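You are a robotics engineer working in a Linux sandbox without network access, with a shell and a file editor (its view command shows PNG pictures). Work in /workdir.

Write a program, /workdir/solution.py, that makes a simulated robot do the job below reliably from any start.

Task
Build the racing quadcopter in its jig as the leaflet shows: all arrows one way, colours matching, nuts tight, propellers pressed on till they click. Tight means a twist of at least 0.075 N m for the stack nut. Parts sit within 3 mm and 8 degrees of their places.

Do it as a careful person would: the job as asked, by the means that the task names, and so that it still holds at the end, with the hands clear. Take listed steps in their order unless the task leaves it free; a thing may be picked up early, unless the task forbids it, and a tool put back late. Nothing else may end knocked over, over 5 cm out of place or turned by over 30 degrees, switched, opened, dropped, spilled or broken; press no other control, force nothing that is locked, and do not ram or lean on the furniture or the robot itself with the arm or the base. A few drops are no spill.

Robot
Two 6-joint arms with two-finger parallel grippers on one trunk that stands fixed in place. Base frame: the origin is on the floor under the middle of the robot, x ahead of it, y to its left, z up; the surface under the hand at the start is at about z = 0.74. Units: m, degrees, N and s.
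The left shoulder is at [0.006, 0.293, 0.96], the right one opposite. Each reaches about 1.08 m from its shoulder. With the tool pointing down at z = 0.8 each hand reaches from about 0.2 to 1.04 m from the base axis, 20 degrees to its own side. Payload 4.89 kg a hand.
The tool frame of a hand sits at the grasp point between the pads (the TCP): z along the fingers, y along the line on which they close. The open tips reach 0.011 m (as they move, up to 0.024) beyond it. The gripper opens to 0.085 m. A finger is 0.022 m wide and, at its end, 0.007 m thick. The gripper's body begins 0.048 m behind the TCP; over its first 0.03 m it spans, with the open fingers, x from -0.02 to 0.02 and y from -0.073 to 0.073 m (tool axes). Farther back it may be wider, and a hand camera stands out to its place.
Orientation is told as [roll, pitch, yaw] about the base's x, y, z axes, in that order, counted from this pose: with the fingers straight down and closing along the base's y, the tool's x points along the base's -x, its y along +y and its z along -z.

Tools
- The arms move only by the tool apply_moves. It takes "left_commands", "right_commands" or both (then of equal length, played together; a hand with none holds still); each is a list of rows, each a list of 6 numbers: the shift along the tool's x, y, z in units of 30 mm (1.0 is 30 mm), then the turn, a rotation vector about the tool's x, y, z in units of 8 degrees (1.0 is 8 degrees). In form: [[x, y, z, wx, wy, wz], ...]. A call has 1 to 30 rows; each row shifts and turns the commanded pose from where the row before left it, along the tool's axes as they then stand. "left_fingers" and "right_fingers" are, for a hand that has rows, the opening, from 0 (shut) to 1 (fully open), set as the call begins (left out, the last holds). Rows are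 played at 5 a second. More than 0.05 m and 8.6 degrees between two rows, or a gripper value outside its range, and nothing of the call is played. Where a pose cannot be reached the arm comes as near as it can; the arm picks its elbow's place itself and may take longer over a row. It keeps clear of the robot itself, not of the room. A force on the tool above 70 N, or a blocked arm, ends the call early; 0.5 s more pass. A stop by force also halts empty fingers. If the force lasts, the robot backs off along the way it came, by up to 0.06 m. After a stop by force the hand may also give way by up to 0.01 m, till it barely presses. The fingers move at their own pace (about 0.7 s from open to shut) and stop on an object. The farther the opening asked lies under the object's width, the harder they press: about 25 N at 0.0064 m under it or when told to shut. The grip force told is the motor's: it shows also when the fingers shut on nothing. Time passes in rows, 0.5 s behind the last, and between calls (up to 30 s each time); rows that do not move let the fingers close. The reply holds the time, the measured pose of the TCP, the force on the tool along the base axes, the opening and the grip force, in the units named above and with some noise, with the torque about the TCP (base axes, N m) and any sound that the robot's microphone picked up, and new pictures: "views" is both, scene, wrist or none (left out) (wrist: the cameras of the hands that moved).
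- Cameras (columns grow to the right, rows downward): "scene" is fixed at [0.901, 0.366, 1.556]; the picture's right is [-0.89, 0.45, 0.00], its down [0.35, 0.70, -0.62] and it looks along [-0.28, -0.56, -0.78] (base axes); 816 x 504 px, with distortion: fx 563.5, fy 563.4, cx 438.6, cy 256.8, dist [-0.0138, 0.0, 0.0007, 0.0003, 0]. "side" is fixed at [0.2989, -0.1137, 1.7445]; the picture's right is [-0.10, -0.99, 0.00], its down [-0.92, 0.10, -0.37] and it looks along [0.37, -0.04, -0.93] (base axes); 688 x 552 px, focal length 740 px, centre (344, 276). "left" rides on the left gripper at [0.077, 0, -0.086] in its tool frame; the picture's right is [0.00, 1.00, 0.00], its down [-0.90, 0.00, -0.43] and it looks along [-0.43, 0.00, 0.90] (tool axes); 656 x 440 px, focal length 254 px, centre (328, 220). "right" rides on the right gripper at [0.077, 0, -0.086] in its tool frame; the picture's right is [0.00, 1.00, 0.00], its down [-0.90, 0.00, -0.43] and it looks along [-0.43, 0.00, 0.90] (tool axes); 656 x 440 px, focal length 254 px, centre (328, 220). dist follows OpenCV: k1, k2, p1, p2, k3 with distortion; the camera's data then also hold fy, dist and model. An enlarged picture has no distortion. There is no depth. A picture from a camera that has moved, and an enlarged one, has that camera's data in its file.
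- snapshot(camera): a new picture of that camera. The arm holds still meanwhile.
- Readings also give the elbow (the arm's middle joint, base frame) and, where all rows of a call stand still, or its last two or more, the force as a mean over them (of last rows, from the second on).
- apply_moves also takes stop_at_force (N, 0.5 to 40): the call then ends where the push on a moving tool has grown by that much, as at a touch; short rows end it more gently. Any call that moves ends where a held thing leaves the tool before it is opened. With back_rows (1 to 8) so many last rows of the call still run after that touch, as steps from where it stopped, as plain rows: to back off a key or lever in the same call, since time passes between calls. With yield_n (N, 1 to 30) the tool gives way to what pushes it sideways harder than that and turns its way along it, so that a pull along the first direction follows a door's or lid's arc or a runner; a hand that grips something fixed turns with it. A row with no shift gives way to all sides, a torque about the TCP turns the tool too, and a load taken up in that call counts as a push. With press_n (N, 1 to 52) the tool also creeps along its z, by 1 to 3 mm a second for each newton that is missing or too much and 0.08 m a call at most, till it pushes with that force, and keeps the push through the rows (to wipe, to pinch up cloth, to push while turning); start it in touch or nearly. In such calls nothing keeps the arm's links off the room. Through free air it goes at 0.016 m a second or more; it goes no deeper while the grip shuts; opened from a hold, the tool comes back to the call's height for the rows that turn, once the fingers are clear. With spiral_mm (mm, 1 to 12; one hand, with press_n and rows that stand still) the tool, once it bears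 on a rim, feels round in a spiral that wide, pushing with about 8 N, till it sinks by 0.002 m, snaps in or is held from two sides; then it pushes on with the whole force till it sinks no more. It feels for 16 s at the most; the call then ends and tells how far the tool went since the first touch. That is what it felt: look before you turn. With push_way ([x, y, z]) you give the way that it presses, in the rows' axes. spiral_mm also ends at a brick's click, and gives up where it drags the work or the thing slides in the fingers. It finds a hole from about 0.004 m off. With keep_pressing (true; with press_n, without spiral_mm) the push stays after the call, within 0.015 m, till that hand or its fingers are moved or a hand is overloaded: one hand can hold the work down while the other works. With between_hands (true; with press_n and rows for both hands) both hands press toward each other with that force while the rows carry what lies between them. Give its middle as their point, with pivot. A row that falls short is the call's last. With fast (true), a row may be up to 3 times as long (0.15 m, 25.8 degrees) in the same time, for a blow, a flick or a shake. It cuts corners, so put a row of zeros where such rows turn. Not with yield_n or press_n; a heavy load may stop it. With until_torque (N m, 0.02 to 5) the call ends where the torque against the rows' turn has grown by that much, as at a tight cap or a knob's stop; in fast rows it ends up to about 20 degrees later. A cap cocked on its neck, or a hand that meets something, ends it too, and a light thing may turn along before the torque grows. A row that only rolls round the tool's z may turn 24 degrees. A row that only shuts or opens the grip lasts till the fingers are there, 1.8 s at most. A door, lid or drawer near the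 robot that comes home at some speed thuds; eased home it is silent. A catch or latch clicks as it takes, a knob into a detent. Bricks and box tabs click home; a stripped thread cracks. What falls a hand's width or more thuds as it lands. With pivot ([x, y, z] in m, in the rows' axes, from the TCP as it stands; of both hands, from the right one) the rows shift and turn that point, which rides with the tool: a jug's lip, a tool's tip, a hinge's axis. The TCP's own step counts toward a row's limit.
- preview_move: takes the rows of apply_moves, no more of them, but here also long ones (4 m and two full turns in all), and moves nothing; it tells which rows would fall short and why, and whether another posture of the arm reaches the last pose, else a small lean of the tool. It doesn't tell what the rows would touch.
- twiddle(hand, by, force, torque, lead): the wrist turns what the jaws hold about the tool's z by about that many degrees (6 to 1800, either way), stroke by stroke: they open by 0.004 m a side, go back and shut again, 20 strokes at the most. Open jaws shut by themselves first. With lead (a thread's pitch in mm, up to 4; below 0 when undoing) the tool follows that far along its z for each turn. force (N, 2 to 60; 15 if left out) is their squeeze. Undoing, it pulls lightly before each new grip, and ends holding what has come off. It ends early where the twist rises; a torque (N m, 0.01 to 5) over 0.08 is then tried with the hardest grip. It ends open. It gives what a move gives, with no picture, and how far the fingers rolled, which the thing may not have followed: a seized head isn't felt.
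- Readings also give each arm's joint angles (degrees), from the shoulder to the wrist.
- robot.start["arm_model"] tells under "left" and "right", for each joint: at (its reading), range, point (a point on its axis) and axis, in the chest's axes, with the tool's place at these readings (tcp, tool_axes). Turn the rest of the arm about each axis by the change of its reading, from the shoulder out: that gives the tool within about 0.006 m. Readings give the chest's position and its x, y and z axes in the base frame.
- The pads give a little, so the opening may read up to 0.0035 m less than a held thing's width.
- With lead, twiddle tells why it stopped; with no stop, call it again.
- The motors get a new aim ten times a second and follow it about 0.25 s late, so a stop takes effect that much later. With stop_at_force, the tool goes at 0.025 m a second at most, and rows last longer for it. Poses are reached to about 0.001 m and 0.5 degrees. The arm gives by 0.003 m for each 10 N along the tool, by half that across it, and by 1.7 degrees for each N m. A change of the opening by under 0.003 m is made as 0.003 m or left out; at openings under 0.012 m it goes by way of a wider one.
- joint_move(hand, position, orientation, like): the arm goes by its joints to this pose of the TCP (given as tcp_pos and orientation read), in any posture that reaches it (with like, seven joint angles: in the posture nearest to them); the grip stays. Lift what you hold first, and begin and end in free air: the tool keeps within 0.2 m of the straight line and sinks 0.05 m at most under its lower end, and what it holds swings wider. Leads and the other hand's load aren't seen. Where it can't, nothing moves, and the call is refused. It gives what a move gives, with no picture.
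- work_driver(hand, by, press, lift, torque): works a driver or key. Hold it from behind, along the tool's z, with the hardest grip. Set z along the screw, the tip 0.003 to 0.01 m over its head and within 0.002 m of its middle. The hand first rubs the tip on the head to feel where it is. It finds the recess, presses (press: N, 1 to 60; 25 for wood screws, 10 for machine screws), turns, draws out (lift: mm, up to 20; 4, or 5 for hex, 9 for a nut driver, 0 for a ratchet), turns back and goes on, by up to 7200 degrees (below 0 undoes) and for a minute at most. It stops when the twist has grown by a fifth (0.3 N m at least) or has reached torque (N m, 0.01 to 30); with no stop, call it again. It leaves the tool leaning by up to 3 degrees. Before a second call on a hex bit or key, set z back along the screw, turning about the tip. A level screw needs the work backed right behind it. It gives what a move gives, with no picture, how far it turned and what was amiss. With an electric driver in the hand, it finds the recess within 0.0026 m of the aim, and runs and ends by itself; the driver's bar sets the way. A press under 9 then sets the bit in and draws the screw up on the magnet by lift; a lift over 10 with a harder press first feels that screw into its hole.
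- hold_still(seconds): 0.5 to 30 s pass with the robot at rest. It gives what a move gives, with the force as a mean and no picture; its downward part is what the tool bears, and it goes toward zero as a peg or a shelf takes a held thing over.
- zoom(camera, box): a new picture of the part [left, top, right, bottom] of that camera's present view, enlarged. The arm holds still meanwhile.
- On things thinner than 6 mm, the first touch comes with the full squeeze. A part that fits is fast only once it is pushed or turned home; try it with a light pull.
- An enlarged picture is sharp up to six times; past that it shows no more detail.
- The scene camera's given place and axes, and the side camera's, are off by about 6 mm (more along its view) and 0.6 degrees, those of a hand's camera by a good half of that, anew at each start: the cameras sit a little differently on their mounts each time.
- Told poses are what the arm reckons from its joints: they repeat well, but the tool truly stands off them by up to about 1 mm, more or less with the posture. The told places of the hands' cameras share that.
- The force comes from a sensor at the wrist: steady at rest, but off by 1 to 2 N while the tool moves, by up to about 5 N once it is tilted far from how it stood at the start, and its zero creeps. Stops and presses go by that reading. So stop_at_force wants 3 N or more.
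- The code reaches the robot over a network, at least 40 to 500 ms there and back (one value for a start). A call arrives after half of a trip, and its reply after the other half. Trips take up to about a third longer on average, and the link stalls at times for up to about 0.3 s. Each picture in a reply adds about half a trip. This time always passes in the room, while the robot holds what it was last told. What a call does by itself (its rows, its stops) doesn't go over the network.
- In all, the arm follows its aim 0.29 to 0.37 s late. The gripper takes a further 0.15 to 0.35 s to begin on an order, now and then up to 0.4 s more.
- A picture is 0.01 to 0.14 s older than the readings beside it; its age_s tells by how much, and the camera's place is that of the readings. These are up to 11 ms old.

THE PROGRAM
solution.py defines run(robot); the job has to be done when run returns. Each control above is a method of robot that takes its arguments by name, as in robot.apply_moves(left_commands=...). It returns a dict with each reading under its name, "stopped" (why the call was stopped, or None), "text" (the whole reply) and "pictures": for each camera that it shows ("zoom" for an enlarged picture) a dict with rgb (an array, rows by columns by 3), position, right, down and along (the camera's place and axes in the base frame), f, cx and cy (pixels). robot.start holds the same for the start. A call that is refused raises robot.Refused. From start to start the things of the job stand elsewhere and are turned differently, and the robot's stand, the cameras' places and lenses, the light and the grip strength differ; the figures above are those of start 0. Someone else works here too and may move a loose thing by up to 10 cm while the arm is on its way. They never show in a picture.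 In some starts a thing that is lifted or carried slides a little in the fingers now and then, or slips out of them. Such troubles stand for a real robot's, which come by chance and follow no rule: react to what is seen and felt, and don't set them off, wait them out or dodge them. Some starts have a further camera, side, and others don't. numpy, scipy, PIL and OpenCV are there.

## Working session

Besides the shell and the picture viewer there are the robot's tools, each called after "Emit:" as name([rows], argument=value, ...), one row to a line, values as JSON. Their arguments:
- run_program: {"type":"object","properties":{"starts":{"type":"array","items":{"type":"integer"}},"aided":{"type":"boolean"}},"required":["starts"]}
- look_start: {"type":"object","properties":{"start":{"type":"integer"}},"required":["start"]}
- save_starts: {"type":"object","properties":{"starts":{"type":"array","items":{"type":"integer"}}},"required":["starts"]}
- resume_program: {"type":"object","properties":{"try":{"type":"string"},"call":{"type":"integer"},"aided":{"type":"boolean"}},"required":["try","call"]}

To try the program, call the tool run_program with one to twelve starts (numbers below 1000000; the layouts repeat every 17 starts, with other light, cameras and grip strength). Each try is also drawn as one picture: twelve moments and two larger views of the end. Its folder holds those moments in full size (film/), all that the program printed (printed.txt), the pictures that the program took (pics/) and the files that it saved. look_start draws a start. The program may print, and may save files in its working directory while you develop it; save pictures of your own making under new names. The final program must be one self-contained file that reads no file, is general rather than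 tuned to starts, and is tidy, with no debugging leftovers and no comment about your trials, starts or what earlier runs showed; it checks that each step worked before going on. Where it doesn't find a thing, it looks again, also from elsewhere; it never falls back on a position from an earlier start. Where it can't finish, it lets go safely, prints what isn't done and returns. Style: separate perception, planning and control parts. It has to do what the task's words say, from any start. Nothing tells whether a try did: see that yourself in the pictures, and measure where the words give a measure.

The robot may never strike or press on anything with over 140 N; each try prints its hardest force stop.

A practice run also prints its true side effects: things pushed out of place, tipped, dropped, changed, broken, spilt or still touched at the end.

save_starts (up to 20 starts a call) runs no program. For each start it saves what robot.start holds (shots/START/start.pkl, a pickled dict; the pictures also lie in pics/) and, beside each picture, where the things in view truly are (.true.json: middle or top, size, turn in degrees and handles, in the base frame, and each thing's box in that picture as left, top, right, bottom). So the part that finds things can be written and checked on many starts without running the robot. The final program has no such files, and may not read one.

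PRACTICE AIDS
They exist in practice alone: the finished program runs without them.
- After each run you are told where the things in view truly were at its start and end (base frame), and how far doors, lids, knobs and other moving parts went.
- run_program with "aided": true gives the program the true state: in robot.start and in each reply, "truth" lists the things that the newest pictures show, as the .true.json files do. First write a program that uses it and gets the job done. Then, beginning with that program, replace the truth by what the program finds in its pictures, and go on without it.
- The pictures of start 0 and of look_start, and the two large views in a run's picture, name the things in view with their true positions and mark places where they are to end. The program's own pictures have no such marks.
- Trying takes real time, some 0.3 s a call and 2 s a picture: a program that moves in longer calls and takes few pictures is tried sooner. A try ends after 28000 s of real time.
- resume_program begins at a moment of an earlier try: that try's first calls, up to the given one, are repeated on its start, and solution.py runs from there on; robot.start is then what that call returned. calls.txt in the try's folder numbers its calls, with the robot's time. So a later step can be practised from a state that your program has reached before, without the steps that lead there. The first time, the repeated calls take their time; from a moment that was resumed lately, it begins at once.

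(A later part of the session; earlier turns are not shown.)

```bash
cd /workdir && cat src/25_parts.py; cat dev/ev.sh dev/tr.sh; ls runs/029_start60 runs/029_start60/pics | head -40
```

```text
# ======================================================================================
# The kit: each thing's outline, its solids and how it is held, with z = 0 on its underside
# ======================================================================================

CORNERS = [(1, 1), (1, -1), (-1, -1), (-1, 1)]
SCREWS = [(20.0 * a, 20.0 * b) for a, b in CORNERS]
SCREW_TOP = 52.6
JIG_BED = 21.4
MOTOR_AT, MOTOR_TOP, SHAFT_TOP = 110.3, 22.9, 30.3

# The paints at their fullest: the logarithms of red and of blue against green.
PAINTS = {"red": (1.3, -0.1), "blue": (-0.45, 0.75), "purple": (1.1, 1.55), "orange": (0.85, -1.05),
          "green": (-0.76, -0.48), "pale green": (-0.3, -0.22), "grey": (0.07, -0.12)}

# An upright prism: a box of half sizes a and b round (x, y), grown by radius.
Solid = namedtuple("Solid", "x y a b radius foot top")
# The pads close across width at x, their tips at that height, with the hand at one of the turns.
Grip = namedtuple("Grip", "x width height turns")
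ANY_TURN, SQUARE_TURNS = tuple(range(-180, 180, 15)), (0, 90, 180, -90)
ALONG_EDGE = (0.0, -15.0, 15.0)
# A way to pinch a part that lies anyhow: the pads close along the y of frame, across width.
Hold = namedtuple("Hold", "frame width")
# Points all over a thing in no order, their outward normals, and the thing's whole area.
Surface = namedtuple("Surface", "points normals area")


class Kind:
    """A kind of thing. It looks the same again after a turn by symmetry (0 for any turn).

    Its solids enclose it. Its body, where given, is its exact shape in solids, and blades tells
    how far points lie outside the rest of it."""

    def __init__(self, name, colour, outline, solids, symmetry, grip=None, holds=(), underside=(),
                 body=None, blades=None):
        self.name, self.colour, self.outline, self.solids = name, colour, outline, solids
        self.symmetry, self.grip, self.holds = symmetry, grip, holds
        self.underside, self.body, self.blades = underside, body or solids, blades

    def shape(self, points):
        """How far points lie outside it; below zero they are inside."""
        distance = outside(self.body, points)
        return np.minimum(distance, self.blades(points)) if self.blades else distance

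    @cached_property
    def core(self):
        """Its stoutest solid."""
        return max(self.solids, key=girth)

    @cached_property
    def centre(self):
        return np.array([self.core.x, 0.0, (self.core.foot + self.core.top) / 2])

    @cached_property
    def reach(self):
        """How far it reaches from its centre."""
        return float(np.linalg.norm(self.surface.points - self.centre, axis=1).max())

    @cached_property
    def all_round(self):
        """Its outline as seen from any side."""
        marks = picked(self.outline.edges, np.abs(self.outline.edges.side) != NEAR)
        rims = joined([chain(rim_of(solid), solid.foot, solid.top) for solid in self.body])
        outward = np.cross(rims.tangents, [0, 0, 1.0])
        rims = picked(rims, self.shape(rims.points + 0.5 * outward) > 0.2)
        rods = [(s.x, s.y, s.radius, s.foot, s.top) for s in self.body if not s.a]
        return Outline([marks, rims, *self.underside], rods, self.shape)

    @cached_property
    def surface(self):
        corners, gap = extent_of(self, np.eye(4)), 0.7
        axes = [np.arange(low - 1.0, high + 1.0, gap)
                for low, high in zip(corners.min(0), corners.max(0))]
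        points = np.stack(np.meshgrid(*axes), -1).reshape(-1, 3)
        points = points[np.abs(self.shape(points)) < gap / 2]
        normals = unit(np.stack([self.shape(points + way) - self.shape(points - way)
                                 for way in 0.1 * np.eye(3)], 1))
        points -= normals * self.shape(points)[:, None]
        outer = np.flatnonzero(self.shape(points + 0.5 * normals) > 0.2)
        chosen = np.random.default_rng(0).permutation(outer)[:1600]
        return Surface(points[chosen], normals[chosen], len(outer) * gap ** 2)


def girth(solid):
    """The radius of the largest circle that fits into a solid."""
    return min(solid.a, solid.b) + solid.radius


def beside(solid, points):
    """How far points, given in the thing's axes, lie to the side of one of its solids."""
    x, y = np.abs(points[..., 0] - solid.x) - solid.a, np.abs(points[..., 1] - solid.y) - solid.b
    within = np.minimum(np.maximum(x, y), 0)
    return np.hypot(np.maximum(x, 0), np.maximum(y, 0)) + within - solid.radius


def outside(solids, points):
    """How far points lie outside the solids; below zero they are inside."""
    z = points[..., 2]
    return np.min([np.maximum(beside(solid, points), np.maximum(solid.foot - z, z - solid.top))
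                   for solid in solids], axis=0)


def rim_of(solid):
    """The corners of a solid's rim, once round and back to the first."""
    count = max(1, round(solid.radius / 2))
    corners = [(solid.x + a * solid.a + solid.radius * math.cos(turn),
                solid.y + b * solid.b + solid.radius * math.sin(turn))
               for quarter, (a, b) in enumerate([(1, 1), (-1, 1), (-1, -1), (1, -1)])
               for turn in np.pi / 2 * (quarter + np.linspace(0.0, 1.0, count + 2))]
    return [corner for corner, last in zip([*corners, corners[0]], [corners[-2], *corners])
            if math.dist(corner, last) > 0.01]


def rim_at(solid, *heights):
    return [(*corner, z) for corner in rim_of(solid) for z in heights]


def bores(places, radius, shade=EITHER, count=20):
    """The mouths of holes in an underside."""
    return [moved(circle(0, 0, 0, radius, shade, BELOW, count), pose(x, y) @ leaning(180))
            for x, y in places]


def pinches(x, z, width, turns, offsets=(0.0,)):
    return [Hold(pose(x, 0.0, z, turn) @ pose(x=offset), width)
            for turn in turns for offset in offsets]


def end_pinches(height):
    """Holds by the two flat ends of a drum."""
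    return [Hold(nudge([0.0, 0.0, height / 2, roll, 0.0, 0.0]), height) for roll in (90.0, -90.0)]


def block(x0, x1, half_width, foot, top):
    return Solid((x0 + x1) / 2, 0.0, (x1 - x0) / 2, half_width, 0.0, foot, top)


def drum(x, y, radius, foot, top):
    return Solid(x, y, 0.0, 0.0, radius, foot, top)


def board(foot, top):
    return Solid(0.0, 0.0, 23.0, 23.0, 4.0, foot, top)


def patch(x, y, a, b, z, shade, gap=2.0):
    return moved(rectangle(-a, a, b, z, shade, gap=gap), pose(x, y))


def board_rim(foot, top):
    return joined([moved(chain([(27, -23), (27, 23)], foot, top), pose(yaw=turn))
                   for turn in (0, 90, 180, 270)])


def jig_kind():
    pieces = [arrow(61.1, 80.9, 97.5, 4.9, 13.3, 9.0, LIGHTER)]
    for turn in (0, 180):
        pieces += [moved(line((*a, JIG_BED), (*b, JIG_BED), LIGHTER), pose(yaw=turn))
                   for a, b in (((11, -31.1), (56.2, -31.1)), ((56.2, -31.1), (56.2, -11)),
                                ((56.2, 11), (56.2, 31.1)), ((56.2, 31.1), (11, 31.1)))]
    solids = [block(-99.5, 99.5, 99.5, 0, 9), block(-56.2, 56.2, 31.1, 9, JIG_BED)]
    for a, b in CORNERS:
        pieces += [circle(78.1 * a, 78.1 * b, 24.1, 11.8, side=FAR, count=30),
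                   circle(78.1 * a, 78.1 * b, 9.0, 11.8, side=NEAR, count=30)]
        solids.append(drum(78.1 * a, 78.1 * b, 12, 9, 24.1))
    solids += [Solid(54.3 * sign, 0, 1.8, 8.5, 0, JIG_BED, 27) for sign in (1, -1)]
    solids += [Solid(0, 29.3 * sign, 8.5, 1.8, 0, JIG_BED, 27) for sign in (1, -1)]
    return Kind("jig", "pale green", Outline(pieces), solids, symmetry=360)


def bottom_plate_kind():
    rim = [[(-25, -27), (25, -27)], [(27, -25), (27, -15)], [(28, -13.8), (40, -12.8)]]
    pieces = [moved(chain(corners, 0.0, 2.6), pose(yaw=turn))
              for corners in rim for turn in (0, 180)]
    pieces += [moved(chain([(27, 15), (27, 25)], 0.0, 2.6), pose(yaw=turn)) for turn in (0, 180)]
    pieces += [chain([(-28, 13.8), (-51, 12)], 0.0, 2.6), chain([(-52, 11), (-52, -11)], 0.0, 2.6),
               arrow(32.0, 39.8, 46.5, 2.0, 5.4, 25.2, LIGHTER, gap=1.0),
               rectangle(30.2, 47.4, 10.2, 25.0, side=FAR, trim=2.0),
               rectangle(-47.9, -32.9, 7.8, 11.1, side=FAR, trim=2.0)]
    pieces += [circle(x, y, SCREW_TOP, 1.45, side=FAR, count=12) for x, y in SCREWS]
    rods = [(x, y, 2.2, 8.0, 50.0) for x, y in SCREWS]
    solids = [block(-27, 27, 27, 0, 2.6), block(-52, 52, 13, 0, 2.6),
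              block(29.5, 48, 10.6, 2.6, 25.2), block(48, 55, 6.5, 8, 21),
              block(-48, -32.5, 8, 2.6, 11.2),
              *(drum(x, y, 2.2, 2.6, SCREW_TOP) for x, y in SCREWS)]
    return Kind("bottom plate", "grey", Outline(pieces, rods), solids, symmetry=360,
                grip=Grip(39.0, 21.0, 9.0, (0, 180)),
                holds=pinches(39.0, 16.0, 21.0, (0, 180)) + pinches(0.0, 1.3, 54.0, (0, 180))
                + pinches(0.0, 1.3, 54.0, (90, -90), (-20.0, 20.0)))


def motor_face():
    mark = patch(9.3, 0, 1.96, 1.96, MOTOR_TOP, EITHER, gap=1.0)
    marks = [moved(mark, pose(MOTOR_AT, 0, 0, turn)) for turn in range(0, 360, 60)]
    return joined([*marks, circle(MOTOR_AT, 0, MOTOR_TOP, 13.1, side=FAR, count=48)])


def motor_arm_kind(colour):
    foot = circle(MOTOR_AT, 0, 0.0, 14.8, side=NEAR, count=48)
    pieces = [circle(12.7, 0, 4.7, 2.5), circle(28.3, 0, 4.7, 2.5), motor_face(),
              chain([(92, 7.5), (9.3, 7.5), (1.8, 0), (9.3, -7.5), (92, -7.5)], 0.0, 4.7),
              rectangle(41.2, 49.0, 6.3, 8.1, LIGHTER, gap=1.2),
              picked(foot, foot.points[:, 0] > 99)]
    solids = [block(4, 100, 7.5, 0, 4.7), block(41, 49, 6.3, 4.7, 8.1),
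              drum(MOTOR_AT, 0, 14.8, 0, MOTOR_TOP), drum(MOTOR_AT, 0, 2, MOTOR_TOP, SHAFT_TOP)]
    return Kind(f"{colour} motor arm", colour, Outline(pieces), solids, symmetry=360,
                grip=Grip(MOTOR_AT, 28.0, 8.5, ANY_TURN),
                holds=pinches(MOTOR_AT, 15.0, 28.0, ANY_TURN)
                + pinches(70.0, 2.3, 15.0, (0, 180), (-9, 9)),
                underside=bores([(12.7, 0), (28.3, 0)], 2.5))


def speed_controller_kind():
    pieces = [circle(x, y, 8.0, 2.72, DARKER) for x, y in SCREWS]
    pieces += [arrow(-9.0, 5.35, 17.0, 3.4, 9.4, 8.0, DARKER),
               rectangle(-27.1, 27.1, 27.1, 8.0, side=FAR, trim=4.0)]
    pieces += [patch(0, y, 13.05, 0.55, 8.0, DARKER, gap=4.0)
               for y in (-24.05, -18.05, 18.05, 24.05)]
    return Kind("speed controller", "grey", Outline(pieces), [board(0, 8)], symmetry=360,
                grip=Grip(0.0, 54.0, 1.0, SQUARE_TURNS),
                holds=pinches(0.0, 4.0, 54.0, SQUARE_TURNS, ALONG_EDGE),
                underside=bores(SCREWS, 2.72))


def flight_controller_kind():
    pieces = [circle(x, y, 2.0, 2.77) for x, y in SCREWS]
    pieces += [arrow(-9.7, 0.8, 9.7, 2.64, 7.2, 11.7, LIGHTER, gap=1.0), board_rim(0.0, 2.0)]
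    solids = [board(0, 2), block(-12, 12, 12, 2, 11.7), block(-28.5, -23, 4.5, 2, 5.2)]
    return Kind("flight controller", "green", Outline(pieces), solids, symmetry=360,
                grip=Grip(0.0, 24.0, 3.6, SQUARE_TURNS),
                holds=pinches(0.0, 7.0, 24.0, SQUARE_TURNS)
                + pinches(0.0, 1.0, 54.0, (0, 180), ALONG_EDGE),
                underside=bores(SCREWS, 2.77))


def top_plate_kind():
    pieces = [circle(x, y, 15.1, 2.7, DARKER) for x, y in SCREWS]
    pieces += [arrow(-14.1, 1.4, 14.3, 3.78, 10.3, 15.1, LIGHTER),
               rectangle(-27.05, 27.05, 27.05, 15.1, side=FAR, trim=4.0)]
    return Kind("top plate", "orange", Outline(pieces), [board(0, 15.1)], symmetry=360,
                grip=Grip(0.0, 54.0, 2.0, SQUARE_TURNS),
                holds=pinches(0.0, 12.0, 54.0, SQUARE_TURNS, ALONG_EDGE),
                underside=bores(SCREWS, 2.7) + bores(SCREWS, 5.6),
                body=[board(12.2, 15.1), *(drum(x, y, 5.8, 0, 12.2) for x, y in SCREWS)])


def sleeve_kind():
    pieces = [circle(0, 0, 12.0, 2.75, DARKER, count=32),
              circle(0, 0, 11.9, 6.05, side=FAR, count=32),
              circle(0, 0, 0.1, 6.15, side=NEAR, count=24)]
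    return Kind("spacer sleeve", "grey", Outline(pieces, [(0, 0, 6.2, 1.0, 11.0)]),
                [drum(0, 0, 6.2, 0, 12)], symmetry=0, grip=Grip(0.0, 12.4, 1.8, ANY_TURN),
                holds=pinches(0.0, 6.0, 12.4, ANY_TURN) + end_pinches(12.0),
                underside=bores([(0, 0)], 2.75, DARKER, 32))


def nut_kind():
    pieces = [circle(0, 0, 13.0, 2.73, DARKER, count=32),
              circle(0, 0, 13.0, 7.62, side=FAR, count=40),
              circle(0, 0, 2.8, 7.8, side=NEAR, count=24)]
    return Kind("stack nut", "purple", Outline(pieces, [(0, 0, 7.83, 4.0, 11.0)]),
                [drum(0, 0, 7.9, 0, 13)], symmetry=0, grip=Grip(0.0, 15.7, 3.0, ANY_TURN),
                holds=pinches(0.0, 7.5, 15.7, ANY_TURN) + end_pinches(13.0),
                underside=bores([(0, 0)], 2.73, DARKER, 32) + bores([(0, 0)], 5.2),
                body=[drum(0, 0, 5.3, 0, 3), drum(0, 0, 7.8, 3, 13)])


def propeller_kind(colour, twist):
    blade = [(10, 3.55, 2.8), (16, 4.95, 3.05), (24, 7.2, 3.55), (32, 7.65, 3.3), (40, 7.2, 2.7),
             (48, 5.85, 1.85), (54, 3.95, 1.15), (57, 1.6, 0.5)]
    rim = [(x, -y, 6.2 - twist * z) for x, y, z in blade] \
        + [(x, y, 6.2 + twist * z) for x, y, z in reversed(blade)]
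    pieces = [moved(line(a, b, side=ALWAYS), pose(yaw=turn))
              for a, b in zip(rim, rim[1:]) for turn in (0, 180)]
    pieces.append(circle(0, 0, 12.4, 7.9, count=48))
    solids = [drum(0, 0, 8, 0, 12.4), Solid(0, 0, 50, 0.5, 7, 2.5, 10)]

    def blades(points):
        x, y, z = np.moveaxis(points, -1, 0)
        half, rise = (np.interp(np.abs(x), *np.transpose(blade)[[0, column]]) for column in (1, 2))
        off_blade = np.abs(z - 6.2 - twist * np.sign(x) * y * rise / half) - 0.8
        return np.max([off_blade, np.abs(y) - half, np.abs(x) - 57.0], axis=0)

    return Kind(f"{colour} propeller", colour, Outline(pieces), solids, symmetry=180,
                grip=Grip(0.0, 15.9, 2.5, (0, 180)),
                holds=pinches(0.0, 6.2, 15.9, (0, 180)) + end_pinches(12.4),
                underside=bores([(0, 0)], 2.7, DARKER, 48) + bores([(0, 0)], 7.9, EITHER, 48),
                body=solids[:1], blades=blades)


JIG = jig_kind()
BOTTOM_PLATE = bottom_plate_kind()
MOTOR_ARM = {colour: motor_arm_kind(colour) for colour in ("red", "blue")}
SPEED_CONTROLLER = speed_controller_kind()
SLEEVE = sleeve_kind()
FLIGHT_CONTROLLER = flight_controller_kind()
TOP_PLATE = top_plate_kind()
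NUT = nut_kind()
PROPELLER = {"red": propeller_kind("red", 1), "blue": propeller_kind("blue", -1)}
PARTS = [BOTTOM_PLATE, *MOTOR_ARM.values(), SPEED_CONTROLLER, SLEEVE, FLIGHT_CONTROLLER, TOP_PLATE,
         NUT, *PROPELLER.values()]


def blinds_of(kind, frame):
    """The thing's solids as boxes that hide what lies behind them."""
    return [(frame @ pose(s.x, s.y, (s.foot + s.top) / 2),
             np.array([s.a + s.radius, s.b + s.radius, (s.top - s.foot) / 2])) for s in kind.solids]


def extent_of(kind, frame, margin=0.0):
    """The corners of the thing's solids, grown sideways by the margin."""
    return apply(frame, [(s.x + i * (s.a + s.radius + margin),
                          s.y + j * (s.b + s.radius + margin), z)
                         for s in kind.solids for i, j in CORNERS for z in (s.foot, s.top)])


class Thing:
    """A thing of some kind at its place; merit tells how well it matched the pictures."""

    def __init__(self, kind, frame, merit=1.0, tint=(0.0, 0.0), fixed=False):
        self.kind, self.frame, self.merit, self.tint, self.fixed = kind, frame, merit, tint, fixed

    @property
    def middle(self):
        return apply(self.frame, self.kind.centre)

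    def extent(self, margin=0.0):
        return extent_of(self.kind, self.frame, margin)

    def covers(self, point):
        local = apply(inverse(self.frame), point)
        return any(beside(solid, local) < 3.0 for solid in self.kind.solids)
#!/bin/bash
# ev.sh RUN_START [max]: the notable events of a try
grep -nE "^(DROP|SLIP|LOCATE|ODD|RESCUE|real)|heard: th|^SEAT.*share 0.[0-5]|^HELD.*share 0.[0-6]" /workdir/runs/$1/trace.txt | grep -v "^[0-9]*:  #" | sed -e 's/\.[0-9]*\([],]\)/\1/g; s/, /,/g; s/ sup .*//; s/ filled / f /; s/ edges / e /; s/ before / b /;s/ share / s /' | cut -c1-130 | head -${2:-60}
tail -3 /workdir/runs/$1/printed.txt 2>/dev/null | cut -c1-200
#!/bin/bash
# tr.sh RUN_START FROM TO : compact trace between call numbers
awk -v a=$2 -v b=$3 '/^  #/{n=substr($1,2)+0} n>=a&&n<=b' /workdir/runs/$1/trace.txt | sed -e "s/'right_fingers'/rf/;s/'left_fingers'/lf/;s/'stop_at_force'/saf/;s/ apply / /;s/stopped in row \([0-9]*\) ([a-z]* hand): the force on the tool changed.*/TOUCH\1/;s/, /,/g;s/\(share [0-9.]*\) \[.*/\1/;s/ g=[0-9.]*//" | cut -c1-${4:-170}
runs/029_start60:
calls.txt
cases.pkl.gz
film
film.png
log.pkl
pics
printed.txt
solution.py
trace.txt

runs/029_start60/pics:
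000_left.json
000_left.png
000_right.json
000_right.png
000_scene.json
000_scene.png
000_side.json
000_side.png
006_right.json
006_right.png
008_right.json
008_right.png
011_right.json
011_right.png
012_zoom.json
012_zoom.png
014_zoom.json
014_zoom.png
020_zoom.json
020_zoom.png
022_zoom.json
022_zoom.png
025_zoom.json
025_zoom.png
027_zoom.json
027_zoom.png
030_zoom.json
030_zoom.png
```

```bash
cd /workdir && sed -n 60,185p runs/029_start60/trace.txt | sed -e "s/'right_fingers'/rf/;s/'left_fingers'/lf/;s/'stop_at_force'/saf/;s/ apply / /;s/stopped in row \([0-9]*\) ([a-z]* hand): the force on the tool changed.*/TOUCH\1/;s/, /,/g;s/\(share [0-9.]*\) \[.*/\1/" | cut -c1-175
```

```text
  #58 pic26 left f=405.7
CALIB left 5 0.98 [0.95,-0.49,1.52,0.52,0.27,-0.42] [664.86,-281.34,740.47,-102.52,0.0,0.0]
WALLS left [(-104,672),(-104,673),(-104,674),(-104,675),(-15,1126),(-15,1127),(-14,1098),(-14,1132),(-14,1133),(-14,1134),(-13,1112),(-13,1131),(-12,1114),(-12,1118),(-12,1120
  #59 t=88.9 l 15 {lf: 1.0} p=[461.8,20.2,1063.9] o=[0.0,9.2,-0.2] F=[-0.2,0.2,0.1] w=85.2 g=0.0
  #60 pic27 left f=555.6
  #61 t=91.1 l 7 {lf: 1.0} p=[662.8,20.4,1063.8] o=[0.1,9.3,-0.1] F=[-0.2,0.3,-0.3] w=85.2 g=0.0
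  #62 pic28 left f=555.9
  #63 t=93.1 l 6 {lf: 1.0} p=[807.5,77.8,1082.3] o=[0.1,-0.5,0.3] F=[0.1,0.5,0.1] w=85.2 g=0.2
  #64 pic29 left f=535.7
  #65 t=95.0 l 4 {lf: 1.0} p=[883.1,125.2,1115.5] o=[0.0,-17.6,-0.1] F=[-0.4,0.2,0.4] w=85.2 g=0.0
  #66 pic30 left f=557.8
  #67 t=97.9 l 6 {lf: 1.0} p=[905.0,292.1,1109.5] o=[0.0,-15.0,-0.1] F=[-0.2,0.3,0.6] w=85.2 g=0.1
  #68 pic31 left f=549.4
  #69 t=99.3 l 3 {lf: 1.0} p=[841.2,312.0,1070.7] o=[0.1,5.1,-0.1] F=[-0.2,0.2,0.6] w=85.2 g=0.0
  #70 pic32 left f=543.7
  #71 t=101.3 l 6 {lf: 1.0} p=[662.4,319.0,1063.3] o=[0.1,8.9,0.0] F=[0.7,0.1,-0.1] w=85.2 g=0.0
  #72 pic33 left f=552.3
  #73 t=104.4 l 7 {lf: 1.0} p=[462.7,319.8,1063.4] o=[-0.1,9.2,-0.1] F=[0.2,0.6,-0.2] w=85.2 g=0.1
  #74 pic34 left f=554.5
STOCK bottom plate [0.91]
STOCK red motor arm [0.97,0.91]
STOCK blue motor arm [0.88,0.83]
STOCK speed controller [0.96]
STOCK spacer sleeve [0.97,0.96,0.94,0.91,0.8,0.76]
STOCK flight controller [0.94]
STOCK top plate [0.9]
STOCK stack nut [0.98,0.97,0.95,0.94]
STOCK red propeller [0.97,0.91]
STOCK blue propeller [0.94,0.88]
  #75 t=115.6 l 5 {lf: 1.0} p=[399.6,420.1,1100.2] o=[-0.1,0.0,-0.1] F=[0.2,0.2,0.2] w=85.2 g=0.1
  #76 t=119.7 r 17 {rf: 1.0} p=[759.4,-120.8,934.2] o=[-0.2,19.2,0.0] F=[-0.8,-0.2,0.3] w=84.8 g=0.1
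  #77 pic35 right f=400.0
  #78 t=122.1 r 8 {rf: 1.0} p=[599.1,-281.2,989.1] o=[0.2,-22.5,-0.3] F=[-0.2,0.8,0.5] w=84.8 g=0.1
  #79 pic36 right f=436.2
  #80 t=124.6 r 8 {rf: 1.0} p=[758.7,-441.2,932.1] o=[-0.1,19.3,0.0] F=[-0.6,0.1,0.2] w=84.8 g=0.2
  #81 pic37 right f=395.5
  #82 t=128.5 r 14 {rf: 0.341} p=[819.9,-260.2,830.2] o=[-0.1,0.3,-92.5] F=[-0.8,0.3,0.4] w=29.2 g=0.1
  #83 pic38 right f=529.3
CONFIRM bottom plate [-0.28,-0.92,0.02,0.41,0.0,0.0] share 0.90 sup 381
UPRIGHT bottom plate 436 -307
  #84 t=129.8 r 2  p=[818.7,-259.7,796.3] o=[0.2,-0.1,-91.9] F=[-0.3,0.1,0.4] w=29.2 g=0.0
  #85 t=131.7 r 6 {saf: 5.0} p=[818.7,-260.0,774.1] o=[0.2,-0.1,-91.9] F=[-0.3,-0.3,0.8] w=29.2 g=0.0
  #86 t=133.8 r 4 {rf: 0.0} p=[818.7,-260.0,774.2] o=[0.2,-0.1,-91.9] F=[-0.5,-0.2,0.9] w=21.2 g=34.0
  #87 pic39 right f=419.0
GRASP bottom plate [-0.17,0.89,0.02,0.24,0.0,-0.0] share 0.89 sup 382
  #88 t=135.6 r 3  p=[818.7,-260.0,821.0] o=[-0.3,0.1,-91.9] F=[-0.2,0.1,-0.8] w=21.2 g=33.5
  #89 t=137.6 r 6  p=[654.9,-319.2,821.5] o=[0.1,-0.3,-103.3] F=[0.1,0.5,0.1] w=21.2 g=34.1
  #90 t=138.5 r 1  p=[655.2,-319.1,816.0] o=[0.1,-0.3,-103.2] F=[-0.7,0.0,0.0] w=21.2 g=34.2
  #91 pic40 right f=426.3
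HELD bottom plate [-0.11,-0.06,0.58,-0.04,-0.36,0.23] share 0.90 sup 405
TARGET jig [-0.07,1.44,0.19,-0.05,0.0,0.0] share 1.00 sup 117
  #92 t=139.8 r 2  p=[655.3,-318.7,804.3] o=[0.5,-0.1,-103.2] F=[-0.2,0.0,0.0] w=21.2 g=34.4
  #93 t=140.9 r 2  p=[656.2,-318.8,804.7] o=[0.5,-0.1,-103.7] F=[-0.7,0.5,-0.1] w=21.2 g=33.7
  #94 t=142.5 r 4 {saf: 8.0} p=[656.5,-318.9,796.0] o=[0.6,-0.2,-103.7] F=[0.0,0.1,1.0] w=21.2 g=33.9 TOUCH4
DEPTH bottom plate [-0.14,0.27,0.68,-0.24,0.03,0.13]
  #95 t=144.4 r 4 {rf: 0.318} p=[656.5,-318.9,796.1] o=[0.6,-0.2,-103.7] F=[-0.2,0.3,0.4] w=27.2 g=0.0
  #96 t=145.9 r 4  p=[656.2,-318.9,850.8] o=[0.6,-0.2,-103.7] F=[-0.5,0.8,0.4] w=27.2 g=0.0
  #97 pic41 right f=565.5
SEAT bottom plate [0.0,-0.22,0.43,-0.4,-0.32,-0.53] share 0.88 sup 378
  #98 t=150.0 r 16 {rf: 1.0} p=[760.2,-120.7,932.9] o=[-0.3,18.9,0.1] F=[-0.5,0.3,0.2] w=85.2 g=0.1
  #99 pic42 right f=400.0
  #100 t=152.5 r 8 {rf: 1.0} p=[599.9,-280.7,989.9] o=[0.0,-22.5,0.2] F=[-0.2,0.5,0.6] w=85.2 g=0.0
  #101 pic43 right f=438.3
  #102 t=154.9 r 8 {rf: 1.0} p=[759.6,-441.6,933.3] o=[0.1,19.3,0.0] F=[-0.8,0.3,0.2] w=85.2 g=0.3
  #103 pic44 right f=396.3
  #104 t=159.0 r 16 {rf: 0.424} p=[574.2,-42.3,827.4] o=[-0.1,-0.2,-78.8] F=[-0.2,0.5,0.7] w=36.4 g=0.1
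  #105 pic45 right f=444.4
CONFIRM red motor arm [-0.55,2.96,0.01,-0.71,0.0,0.0] share 0.99 sup 248
UPRIGHT red motor arm 184 -58
  #106 t=160.3 r 2  p=[575.4,-41.8,799.7] o=[-0.1,-0.2,-79.2] F=[-0.6,0.2,1.1] w=36.4 g=0.1
  #107 t=162.4 r 7 {saf: 5.0} p=[575.9,-41.9,773.1] o=[-0.1,-0.2,-79.1] F=[0.1,0.2,0.7] w=36.4 g=0.1
  #108 t=164.3 r 4 {rf: 0.0} p=[575.9,-41.9,773.1] o=[-0.1,-0.2,-79.2] F=[-0.3,0.3,1.0] w=28.0 g=33.8
  #109 pic46 right f=358.9
GRASP red motor arm [-0.19,0.02,0.02,0.56,0.0,-0.0] share 0.97 sup 228
  #110 t=165.8 r 3  p=[575.4,-42.0,821.9] o=[-0.1,-0.2,-79.2] F=[-0.2,0.0,-0.4] w=28.0 g=33.8
  #111 t=169.3 r 14  p=[721.8,-377.1,869.0] o=[0.2,-0.1,-59.3] F=[-0.7,0.7,-0.4] w=28.0 g=33.8
  #112 pic47 right f=364.7
HELD red motor arm [-0.07,0.09,1.22,-0.06,-0.15,0.55] share 0.89 sup 176
TARGET bottom plate [-0.62,0.6,0.06,-0.06,0.0,0.0] share 0.95 sup 226
  #113 t=170.6 r 2  p=[722.8,-375.0,850.5] o=[0.1,-0.6,-59.3] F=[-0.4,0.6,0.3] w=28.0 g=33.6
  #114 t=171.7 r 2  p=[722.8,-375.0,849.7] o=[0.1,-0.6,-59.3] F=[-0.3,0.5,0.2] w=28.0 g=34.1
  #115 t=172.8 r 2  p=[723.2,-376.2,849.9] o=[0.1,-0.6,-59.3] F=[-0.6,0.7,0.0] w=28.0 g=33.8
  #116 t=173.9 r 2  p=[723.0,-375.4,850.1] o=[0.0,-1.1,-58.8] F=[-0.3,0.6,-0.1] w=28.0 g=34.4
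  #117 t=177.7 r 14 {saf: 8.0} p=[722.8,-375.1,798.1] o=[0.0,-0.7,-59.2] F=[-0.8,0.3,0.7] w=28.0 g=33.9 TOUCH14
DEPTH red motor arm [-0.33,0.19,0.64,-0.04,-0.06,0.05]
  #118 t=179.6 r 4 {rf: 0.4} p=[722.8,-375.1,798.1] o=[0.0,-0.7,-59.2] F=[-1.0,0.1,0.3] w=34.4 g=0.0
  #119 t=181.1 r 4  p=[722.9,-375.1,852.5] o=[0.0,-0.7,-59.2] F=[-0.1,0.0,0.3] w=34.4 g=0.1
  #120 pic48 right f=443.4
SEAT red motor arm [-0.17,0.15,0.48,0.01,-0.12,-0.15] share 0.94 sup 199
  #121 t=184.0 r 10 {rf: 1.0} p=[759.3,-121.3,932.9] o=[-0.3,18.9,-0.2] F=[-0.6,-0.7,0.4] w=85.2 g=0.0
  #122 pic49 right f=398.8
  #123 t=186.4 r 8 {rf: 1.0} p=[600.7,-281.5,989.3] o=[0.3,-22.2,0.4] F=[-1.2,0.6,1.0] w=85.2 g=0.0
  #124 pic50 right f=438.7
  #125 t=188.8 r 8 {rf: 1.0} p=[759.8,-441.6,933.7] o=[-0.1,19.1,0.1] F=[-0.4,0.8,0.4] w=85.2 g=0.1
  #126 pic51 right f=396.0
  #127 t=193.1 r 17 {rf: 0.424} p=[660.2,-57.8,827.3] o=[0.5,0.3,111.0] F=[-0.3,-0.3,0.8] w=36.4 g=0.0
  #128 pic52 right f=446.7
CONFIRM blue motor arm [0.13,0.63,-0.01,-0.74,0.0,0.0] share 0.99 sup 248
UPRIGHT blue motor arm 169 -131
  #129 t=194.4 r 2  p=[659.9,-57.7,800.2] o=[0.0,-0.3,110.4] F=[-0.5,0.3,0.7] w=36.4 g=0.1
  #130 t=196.5 r 7 {saf: 5.0} p=[659.9,-57.9,772.1] o=[-0.1,-0.3,110.4] F=[-0.6,-0.2,0.5] w=36.4 g=0.0
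  #131 t=198.4 r 4 {rf: 0.0} p=[659.8,-57.7,773.2] o=[-0.1,0.2,110.4] F=[0.3,-0.1,0.4] w=28.0 g=33.8
  #132 pic53 right f=358.5
GRASP blue motor arm [-0.23,0.3,0.0,0.4,0.0,-0.0] share 0.98 sup 232
  #133 t=200.0 r 3  p=[659.8,-57.8,822.2] o=[-0.1,0.2,110.4] F=[-0.6,0.0,-0.1] w=28.0 g=34.0
  #134 t=206.7 r 30  p=[579.2,-311.4,868.4] o=[-0.2,0.0,-125.4] F=[-0.4,-0.1,0.2] w=28.0 g=34.1
  #135 t=208.0 r 3  p=[571.1,-337.2,870.1] o=[-0.2,0.3,-149.1] F=[-0.6,0.4,0.4] w=28.0 g=33.4
  #136 pic54 right f=364.4
HELD blue motor arm [0.51,-1.92,-3.81,0.97,-0.27,-2.04] share 0.95 sup 218
TARGET bottom plate [0.09,0.66,-0.02,0.06,0.0,0.0] share 0.63 sup 19
  #137 t=209.4 r 3  p=[571.1,-337.9,849.2] o=[0.1,2.3,-150.0] F=[-0.6,0.1,0.0] w=28.0 g=33.7
  #138 t=212.9 r 14 {saf: 8.0} p=[570.9,-337.9,803.4] o=[0.0,2.6,-150.1] F=[0.2,0.1,2.2] w=28.0 g=33.8 TOUCH14
DEPTH blue motor arm [-0.18,-0.05,5.78,-0.08,-0.16,0.36]
  #139 t=215.4 r 9  p=[570.1,-337.8,870.8] o=[0.0,2.1,-150.1] F=[-0.3,0.1,0.1] w=28.0 g=33.8
  #140 pic55 right f=363.3
HELD blue motor arm [-0.13,-6.84,18.18,3.59,0.8,9.42] share 0.48 sup -71
  #141 t=217.7 r 4  p=[570.0,-338.1,910.7] o=[0.0,2.1,-150.1] F=[-0.6,0.8,-0.3] w=28.0 g=34.0
  #142 t=224.7 r 23  p=[602.3,-67.6,819.4] o=[-0.1,3.6,20.9] F=[-0.2,-0.2,-0.1] w=28.0 g=33.8
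  #143 t=225.6 r 1  p=[602.2,-67.9,811.8] o=[-0.1,4.1,20.9] F=[-0.7,-0.1,0.1] w=28.0 g=34.1
  #144 t=228.4 r 12 {saf: 4.0} p=[602.4,-67.9,778.7] o=[-0.1,4.1,20.9] F=[0.3,0.5,1.8] w=28.0 g=33.9 TOUCH11
  #145 t=230.3 r 4 {rf: 0.424} p=[602.4,-68.0,778.7] o=[-0.1,4.1,21.4] F=[-0.4,0.2,0.7] w=36.4 g=0.1
  #146 t=231.6 r 3  p=[605.5,-66.6,823.4] o=[-0.1,4.0,21.4] F=[-0.4,0.1,-0.1] w=36.4 g=0.1
  #147 t=232.7 r 2  p=[605.4,-67.9,883.7] o=[-0.1,4.0,21.4] F=[-0.6,0.7,-0.3] w=36.4 g=0.1
  #148 t=234.6 r 6 {rf: 1.0} p=[691.5,75.8,942.0] o=[0.1,17.5,0.1] F=[-1.1,-0.3,-0.3] w=85.2 g=0.0
  #149 pic56 right f=406.4
  #150 t=237.2 r 8 {rf: 1.0} p=[534.6,-67.9,990.0] o=[0.1,-22.1,-0.1] F=[0.2,0.4,0.8] w=85.2 g=0.0
```

```bash
cd /workdir && cat src/30_edges.py src/35_measure.py; sed -n 1,200p src/70_scout.py
```

```text
# ======================================================================================
# Perception: pictures, and fitting the parts' outlines to the edges in them
# ======================================================================================

class View:
    """A picture with its camera's pose and the boxes (the fingers) that hide things in it."""

    def __init__(self, picture, grasp_point, correction, opening, table_tint):
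        left, _, right = np.linalg.svd(
            np.stack([picture["right"], picture["down"], picture["along"]], axis=1))
        self.hand = pose(*grasp_point)
        self.hand[:3, :3] = left @ right @ CAMERA[:3, :3].T
        self.frame = self.hand @ CAMERA @ correction
        self.blinds = placed_boxes(self.hand, finger_boxes(opening + 1.0, grow=1.0))
        self.rgb = np.asarray(picture["rgb"])
        self.table_tint = table_tint
        self.f = float(picture["f"])
        self.centre = np.array([picture["cx"] - 0.5, picture["cy"] - 0.5])
        self._blurred = {}
        self._fields = {}

    def blurred(self, sigma):
        sigma = 0.7 * 2.0 ** max(0, round(math.log2(sigma / 0.7)))
        if sigma not in self._blurred:
            self._blurred[sigma] = cv2.GaussianBlur(self.rgb.astype(np.float32), (0, 0), sigma)
        return self._blurred[sigma]

    def field(self, sigma):
        sigma = 0.7 * 2.0 ** max(0, round(math.log2(sigma / 0.7)))
        if sigma not in self._fields:
            self._fields[sigma] = edge_field(self, sigma)
        return self._fields[sigma]

    def pixels(self, in_camera):
        return self.centre + self.f * in_camera[..., :2] / np.maximum(in_camera[..., 2:], 1.0)

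    def project(self, points):
        return self.pixels(apply(inverse(self.frame), points))

    def on_level(self, pixels, z):
        """Where the rays through these pixels meet the level z."""
        flat = (np.asarray(pixels, float) - self.centre) / self.f
        rays = np.concatenate([flat, np.ones_like(flat[..., :1])], -1) @ self.frame[:3, :3].T
        eye = self.frame[:3, 3]
        return eye + rays * ((z - eye[2]) / np.minimum(rays[..., 2:], -1e-3))

    def density(self, point):
        """Pixels for each mm at this point."""
        return self.f / max(apply(inverse(self.frame), point)[2], 1.0)

    def shows(self, points, blinds=(), border=3.0):
        height, width = self.rgb.shape[:2]
        uv = self.project(points)
        shown = ((uv > border) & (uv < [width - 1 - border, height - 1 - border])).all(-1)
        for frame, half in (*self.blinds, *blinds):
            local = inverse(frame)
            eye = apply(local, self.frame[:3, 3])
            rays = apply(local, points) - eye
            rays[np.abs(rays) < 1e-6] = 1e-6
            first, second = (-half - eye) / rays, (half - eye) / rays
            enter = np.minimum(first, second).max(-1)
            leave = np.maximum(first, second).min(-1)
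            shown &= ~((enter < leave) & (enter < 1.0) & (leave > 0.0))
        return shown

    def sample(self, pixels, sigma=0.7):
        flat = np.asarray(pixels, np.float32).reshape(-1, 2)
        rows = -(-len(flat) // 1024)
        grid = np.zeros((rows * 1024, 2), np.float32)
        grid[:len(flat)] = flat
        colours = cv2.remap(self.blurred(sigma), grid.reshape(rows, 1024, 2), None,
                            cv2.INTER_LINEAR, borderMode=cv2.BORDER_REPLICATE)
        return colours.reshape(-1, 3)[:len(flat)].reshape(*np.shape(pixels)[:-1], 3)


def edge_strength(inner, outer, shade):
    """The contrast between the colours on an edge's two sides; shade tells the lighter side."""
    level = 0.5 * (inner + outer).mean(-1) + 25.0
    change = (inner - outer) / level[..., None]
    light = change.mean(-1)
    tint = inner / (inner.mean(-1, keepdims=True) + 12.0) \
        - outer / (outer.mean(-1, keepdims=True) + 12.0)
    strength = np.sqrt(light ** 2 + 0.5 * (tint ** 2).sum(-1))
    return np.where(light * shade < 0, 0.0, strength)


def seek_edges(view, pixels, normals, shade, reach):
    """For each pixel, how far along its normal the best edge lies, and how strong that is."""
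    step = max(0.75, reach / 7.0)
    count = max(3, math.ceil(reach / step))
    offsets = step * np.arange(-count - 2, count + 3)
    tangents = normals[:, ::-1] * [1, -1]
    line = pixels[:, None] + offsets[None, :, None] * normals[:, None]
    profile = sum(view.sample(line + along * step * tangents[:, None], step)
                  for along in (-3.0, -1.5, 0.0, 1.5, 3.0)) / 5.0
    strength = edge_strength(profile[:, :-2], profile[:, 2:], shade[:, None])
    before, middle, after = strength[:, :-2], strength[:, 1:-1], strength[:, 2:]
    offsets = offsets[2:-2]
    merit = np.sqrt(middle) * (1.0 - 0.5 * (offsets / offsets[-1]) ** 2)
    best = np.where((middle >= before) & (middle >= after), merit, 0.0).argmax(1)
    rows = np.arange(len(pixels))
    a, b, c = before[rows, best], middle[rows, best], after[rows, best]
    peak = (b >= a) & (b >= c)
    between = np.where(peak, 0.5 * (c - a) / np.maximum(2 * b - a - c, 1e-6), 0.0)
    return offsets[best] + step * between, np.where(peak, b, 0.0)


def image_edges(view, edges, frame):
    """The pixels and outward normals of edges that stand at frame in the camera's axes."""
    points = apply(frame, edges.points)
    pixels = view.pixels(points)
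    tangents = unit(view.pixels(points + 0.1 * edges.tangents @ frame[:3, :3].T) - pixels)
    return pixels, tangents[:, ::-1] * [-1, 1]


Sighting = namedtuple("Sighting", "view outline blinds")


def fit_edges(sightings, frames, spread, reaches):
    """Finds the parameters with which each sighting's outline lies on its picture's edges.

    frames(parameters) gives each outline's pose in its camera's axes. The parameters are
    expected within spread of zero; reaches are the widths of the search, round by round (mm).
    Returns the parameters, and for each point of the outlines whether it met an edge."""
    spread = np.asarray(spread, float)
    values = np.zeros(len(spread))
    met = np.zeros(1, bool)
    for reach in reaches:
        now = frames(values)
        varied = [frames(values + 1e-3 * row) for row in np.eye(len(values))]
        slopes, gaps, trust, fine = [], [], [], []
        for index, (view, outline, blinds) in enumerate(sightings):
            edges = outline.seen(view, view.frame @ now[index], blinds)
            if len(edges.points) < 4:
                continue
            pixels, normals = image_edges(view, edges, now[index])
            density = view.f / np.median(apply(now[index], edges.points)[:, 2])
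            gap, strength = seek_edges(view, pixels, normals, edges.shade, reach * density)
            slope = [((view.pixels(apply(other[index], edges.points)) - pixels) * normals).sum(1)
                     for other in varied]
            slopes.append(np.stack(slope, 1) / 1e-3 / density)
            gaps.append(gap / density)
            trust.append(np.clip((strength - FAINT_EDGE) / (3 * FAINT_EDGE), 0.0, 1.0))
            fine.append(np.full(len(gap), max(0.2 * reaches[-1], 0.5 / density)))
        if not gaps:
            return values, np.zeros(1, bool)
        slopes, gaps, trust, fine = map(np.concatenate, (slopes, gaps, trust, fine))
        change = np.zeros(len(values))
        for scale in (0.6, 0.4, 0.25, 0.15, 0.15):
            noise = np.maximum(scale * reach, fine)
            weight = trust / (1.0 + ((gaps - slopes @ change) / noise) ** 2) ** 2 / noise ** 2 / 3
            normal = slopes.T @ (slopes * weight[:, None]) + np.diag(spread ** -2.0)
            change = np.linalg.solve(normal, slopes.T @ (weight * gaps) - values / spread ** 2)
        values = values + change
        met = (np.abs(gaps - slopes @ change) < 3.2 * fine) & (trust > 0.1)
    return values, met
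# ======================================================================================
# Perception: measuring a thing's pose, and calibrating a hand's camera
# ======================================================================================

FINE_REACHES = (2.0, 1.2, 0.8, 0.5, 0.4)

# share is how much of the outline met edges, support by how many points that outweighs the rest.
Fit = namedtuple("Fit", "frame share support")


def refine(views, outline, frame, spread, reaches, blinds=(), about=pose(), slack=0.0):
    """Fits an outline near frame. spread is how far each of the six nudges may go in the axes
    about, which are given in the outline's, and slack how far the views may disagree."""
    spread = np.concatenate([spread, np.full(2 * len(views), slack)])
    free = np.flatnonzero(spread)
    starts = [inverse(view.frame) @ frame @ about for view in views]

    def steps(values):
        step = np.zeros(len(spread))
        step[free] = values
        return nudge(step[:6]) @ inverse(about), step[6:].reshape(-1, 2)

    def frames(values):
        change, shifts = steps(values)
        return [pose(*shift) @ start @ change for start, shift in zip(starts, shifts)]

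    sightings = [Sighting(view, outline, blinds) for view in views]
    values, met = fit_edges(sightings, frames, spread[free], reaches)
    support = int(met.sum() - 1.5 * (~met).sum())
    return Fit(frame @ about @ steps(values)[0], float(met.mean()), support)


def best_of(fits):
    return max(fits, key=lambda fit: fit.support)


def calibrate(views, jig_frame):
    """Fits the camera's true place on its hand, and the jig's pose, to several views of the jig."""
    def jig_at(values):
        return jig_frame @ pose(*values[6:])

    def frames(values):
        return [inverse(view.hand @ CAMERA @ nudge(values[:6])) @ jig_at(values) for view in views]

    sightings = [Sighting(view, JIG.outline, ()) for view in views]
    spread = [5, 5, 5, 0.7, 0.7, 0.7, 8, 8, 0.01, 2]
    values, met = fit_edges(sightings, frames, spread, (9, 7, 5, 3, 2, 1.2, 0.8, 0.6))
    return nudge(values[:6]), jig_at(values), float(met.mean())
# ======================================================================================
# Control: getting to know the table
# ======================================================================================

NOMINAL_TABLE = 740.0
TILE_ROWS, TILE_COLUMNS = (400.0, 600.0, 800.0, 1000.0), (-620.0, -300.0, 20.0, 320.0)
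TILE_HALF, TILE_HEIGHT = (145.0, 215.0), 420.0
WATCH_OFFSETS = ((50.0, 160.0, 280.0), (-170.0, 0.0, 280.0), (50.0, -160.0, 280.0))


class Scout:
    """Looks over the table with both hands, one at a time, and keeps the room up to date."""

    def __init__(self, link):
        self.room = Room(NOMINAL_TABLE)
        self.right, self.left = (Hand(link, side, self.room) for side in ("right", "left"))
        self.jig = None

    def rest_pose(self, hand):
        return pose(400.0, hand.arm.base[1], self.room.table + 360.0)

    def park(self, hand):
        if np.linalg.norm(hand.aim[:3, 3] - self.rest_pose(hand)[:3, 3]) > 10.0:
            hand.travel(self.rest_pose(hand), FULL_OPENING)

    def use(self, hand):
        """Makes room for a hand by parking the other."""
        self.park(self.left if hand is self.right else self.right)
        return hand

    def begin(self, kinds):
        for hand in (self.left, self.right):
            hand.move(raised(hand.aim, max(0.0, self.rest_pose(hand)[2, 3] - hand.aim[2, 3])))
        wide = self.map_relief(self.use(self.right), 560.0, -330.0)
        self.find_jig()
        self.feel_height()
        self.calibrate_camera(self.right, wide)
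        views = self.tile_views(self.right, 0.0)
        self.calibrate_camera(self.left, self.map_relief(self.use(self.left), 620.0, 200.0))
        self.take_stock(views + self.tile_views(self.left, 0.0), kinds)

    def take_stock(self, views, kinds):
        """Finds the parts that are needed. Whatever else lies on the table is clutter."""
        room = self.room
        room.update(views)
        if any(sum(thing.merit > SURE_MERIT for thing in room.loose(kind)) < kinds.count(kind)
               for kind in kinds):
            room.update(views + self.survey(70.0))
        for kind in PARTS:
            note("STOCK", kind.name, [round(thing.merit, 2) for thing in room.loose(kind)])
            for thing in room.loose(kind)[kinds.count(kind):]:
                if thing.merit < SURE_MERIT:
                    room.dismiss(thing)
        room.mark_clutter()

    def map_relief(self, hand, x, y):
        """Looks for tall things and walls round a point. Returns the wide pictures that it took."""
        table = self.room.table
        frame = eye_pose((x, y, table + 450.0), (x + 340.0, y, table + 120.0), 0.0)
        views = []
        for aside in (-20.0, 20.0):
            hand.move(frame @ pose(y=aside), opening=FULL_OPENING)
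            views.append(hand.look())
        hand.move(eye_pose((x, y, table + TILE_HEIGHT), (x, y, table), 0.0))
        views.append(hand.look())
        hand.table_tint = commonest_tint([hand.look(self.tile(x, y, 250.0, 300.0))])
        for view in views:
            view.table_tint = hand.table_tint
        self.room.set_relief(hand.side, views)
        return views

    def tile(self, x, y, half_x, half_y):
        return [(x + i * half_x, y + j * half_y, self.room.table) for i, j in CORNERS]

    def look_down(self, hand, x, y, half, height):
        hand.travel(viewpoint(self.room, hand.arm, (x, y, self.room.table), (0.0, 0.0, height)),
                    FULL_OPENING)
        return hand.look(self.tile(x, y, *half))

    def find_jig(self):
        """Looks over the table for the jig, first where the right hand works best."""
        places = itertools.product((650.0, 500.0, 800.0), (-200.0, -400.0, 0.0, -600.0, 200.0))
        for x, y in places:
            view = self.look_down(self.right, x, y, (220.0, 300.0), 450.0)
            found = search(view, [JIG], self.room.table)
            self.jig = max(found, key=lambda thing: thing.merit, default=None)
            if self.jig and self.jig.merit > 0.8:
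                self.jig.fixed = True
                self.room.things.append(self.jig)
                return
        raise Trouble("the jig was not found")

    def feel_height(self):
        """Touches the jig's bed, which tells how high the table stands in the arm's reckoning."""
        hand, reach = self.right, JIG_BED + tip_depth(0.0)
        touch = pose(*self.jig.frame[:3, 3]) @ pose(z=reach)
        hand.travel(raised(touch, 25.0), 0.0)
        if not hand.ease_to(raised(touch, -20.0), 4.0):
            raise Trouble("the jig's bed was not felt")
        self.room.table = hand.pose[2, 3] - reach
        self.jig.frame = levelled(self.jig.frame, self.room.table)

    def calibrate_camera(self, hand, wide):
        """Finds where the hand's camera truly sits, and maps its wide pictures anew with that."""
        middle, heading = raised(self.jig.frame, 15.0)[:3, 3], hand.arm.heading(self.jig.frame)
        views = []
        for yaw, lean in ((-140, 0), (-70, -20), (0, 15), (70, -20), (140, 0)):
            frames = (pose(*middle, heading) @ leaning(-back) @ pose(yaw=yaw)
                      @ leaning(share * lean) @ pose(17.0, 0.0, height)
                      for back in (0, 12, 24, 36) for height in (155, 200) for share in (1.0, 0.4))
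            frame = next((frame for frame in frames if is_open(self.room, hand.arm, frame)), None)
            if frame is not None:
                hand.travel(frame, FULL_OPENING)
                views.append(hand.look(self.jig.extent()))
        correction, jig_frame, share = calibrate(views, self.jig.frame)
        note("CALIB", hand.side, f"{len(views)} {share:.2f} {np.round(step_of(correction), 2).tolist()} {f6(jig_frame)}")
        if len(views) < 3 or share < 0.7:
            raise Trouble(f"the {hand.side} camera could not be calibrated on the jig")
        hand.correction = correction
        for view in wide:
            view.frame = view.hand @ CAMERA @ correction
        self.room.set_relief(hand.side, wide)
        note("WALLS", hand.side, sorted({(round(math.degrees(math.atan2(a[1], a[0]))), round(o)) for a, o in self.room.walls}))
        if hand is self.right:
            self.jig.frame = jig_frame

    def tile_views(self, hand, shift):
        """Pictures of that half of the table which is on the hand's side."""
        views = []
        for index, y in enumerate(TILE_COLUMNS[:2] if hand is self.right else TILE_COLUMNS[2:]):
            for x in TILE_ROWS[::-1] if index else TILE_ROWS:
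                middle = np.array([[x - shift, y - 1.5 * shift]])
                if self.room.wall_gap(middle) > -60.0:
                    views.append(self.look_down(hand, *middle[0], TILE_HALF, TILE_HEIGHT))
        return views

    def survey(self, shift):
        """Pictures of the whole table, with the tiles shifted that far."""
        return [view for hand in (self.left, self.right)
                for view in self.tile_views(self.use(hand), shift)]

    def watch(self, point, half):
        """Three pictures, from three sides, of what lies within half of a point on the table."""
        hand, views = self.use(self.right), []
        middle = np.array([point[0], point[1], self.room.table + 20.0])
        for offset in WATCH_OFFSETS:
            hand.travel(viewpoint(self.room, hand.arm, middle, offset), FULL_OPENING)
            views.append(hand.look(middle + [(half * a, half * b, 0.0) for a, b in CORNERS]))
        return views

    def look_around(self, point):
        """Pictures of what lies within two hands' breadth or so of a point."""
        hand = self.use(self.right)
        return [self.look_down(hand, point[0] + ahead, point[1], TILE_HALF, 360.0)
                for ahead in (-70.0, 70.0)]
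```

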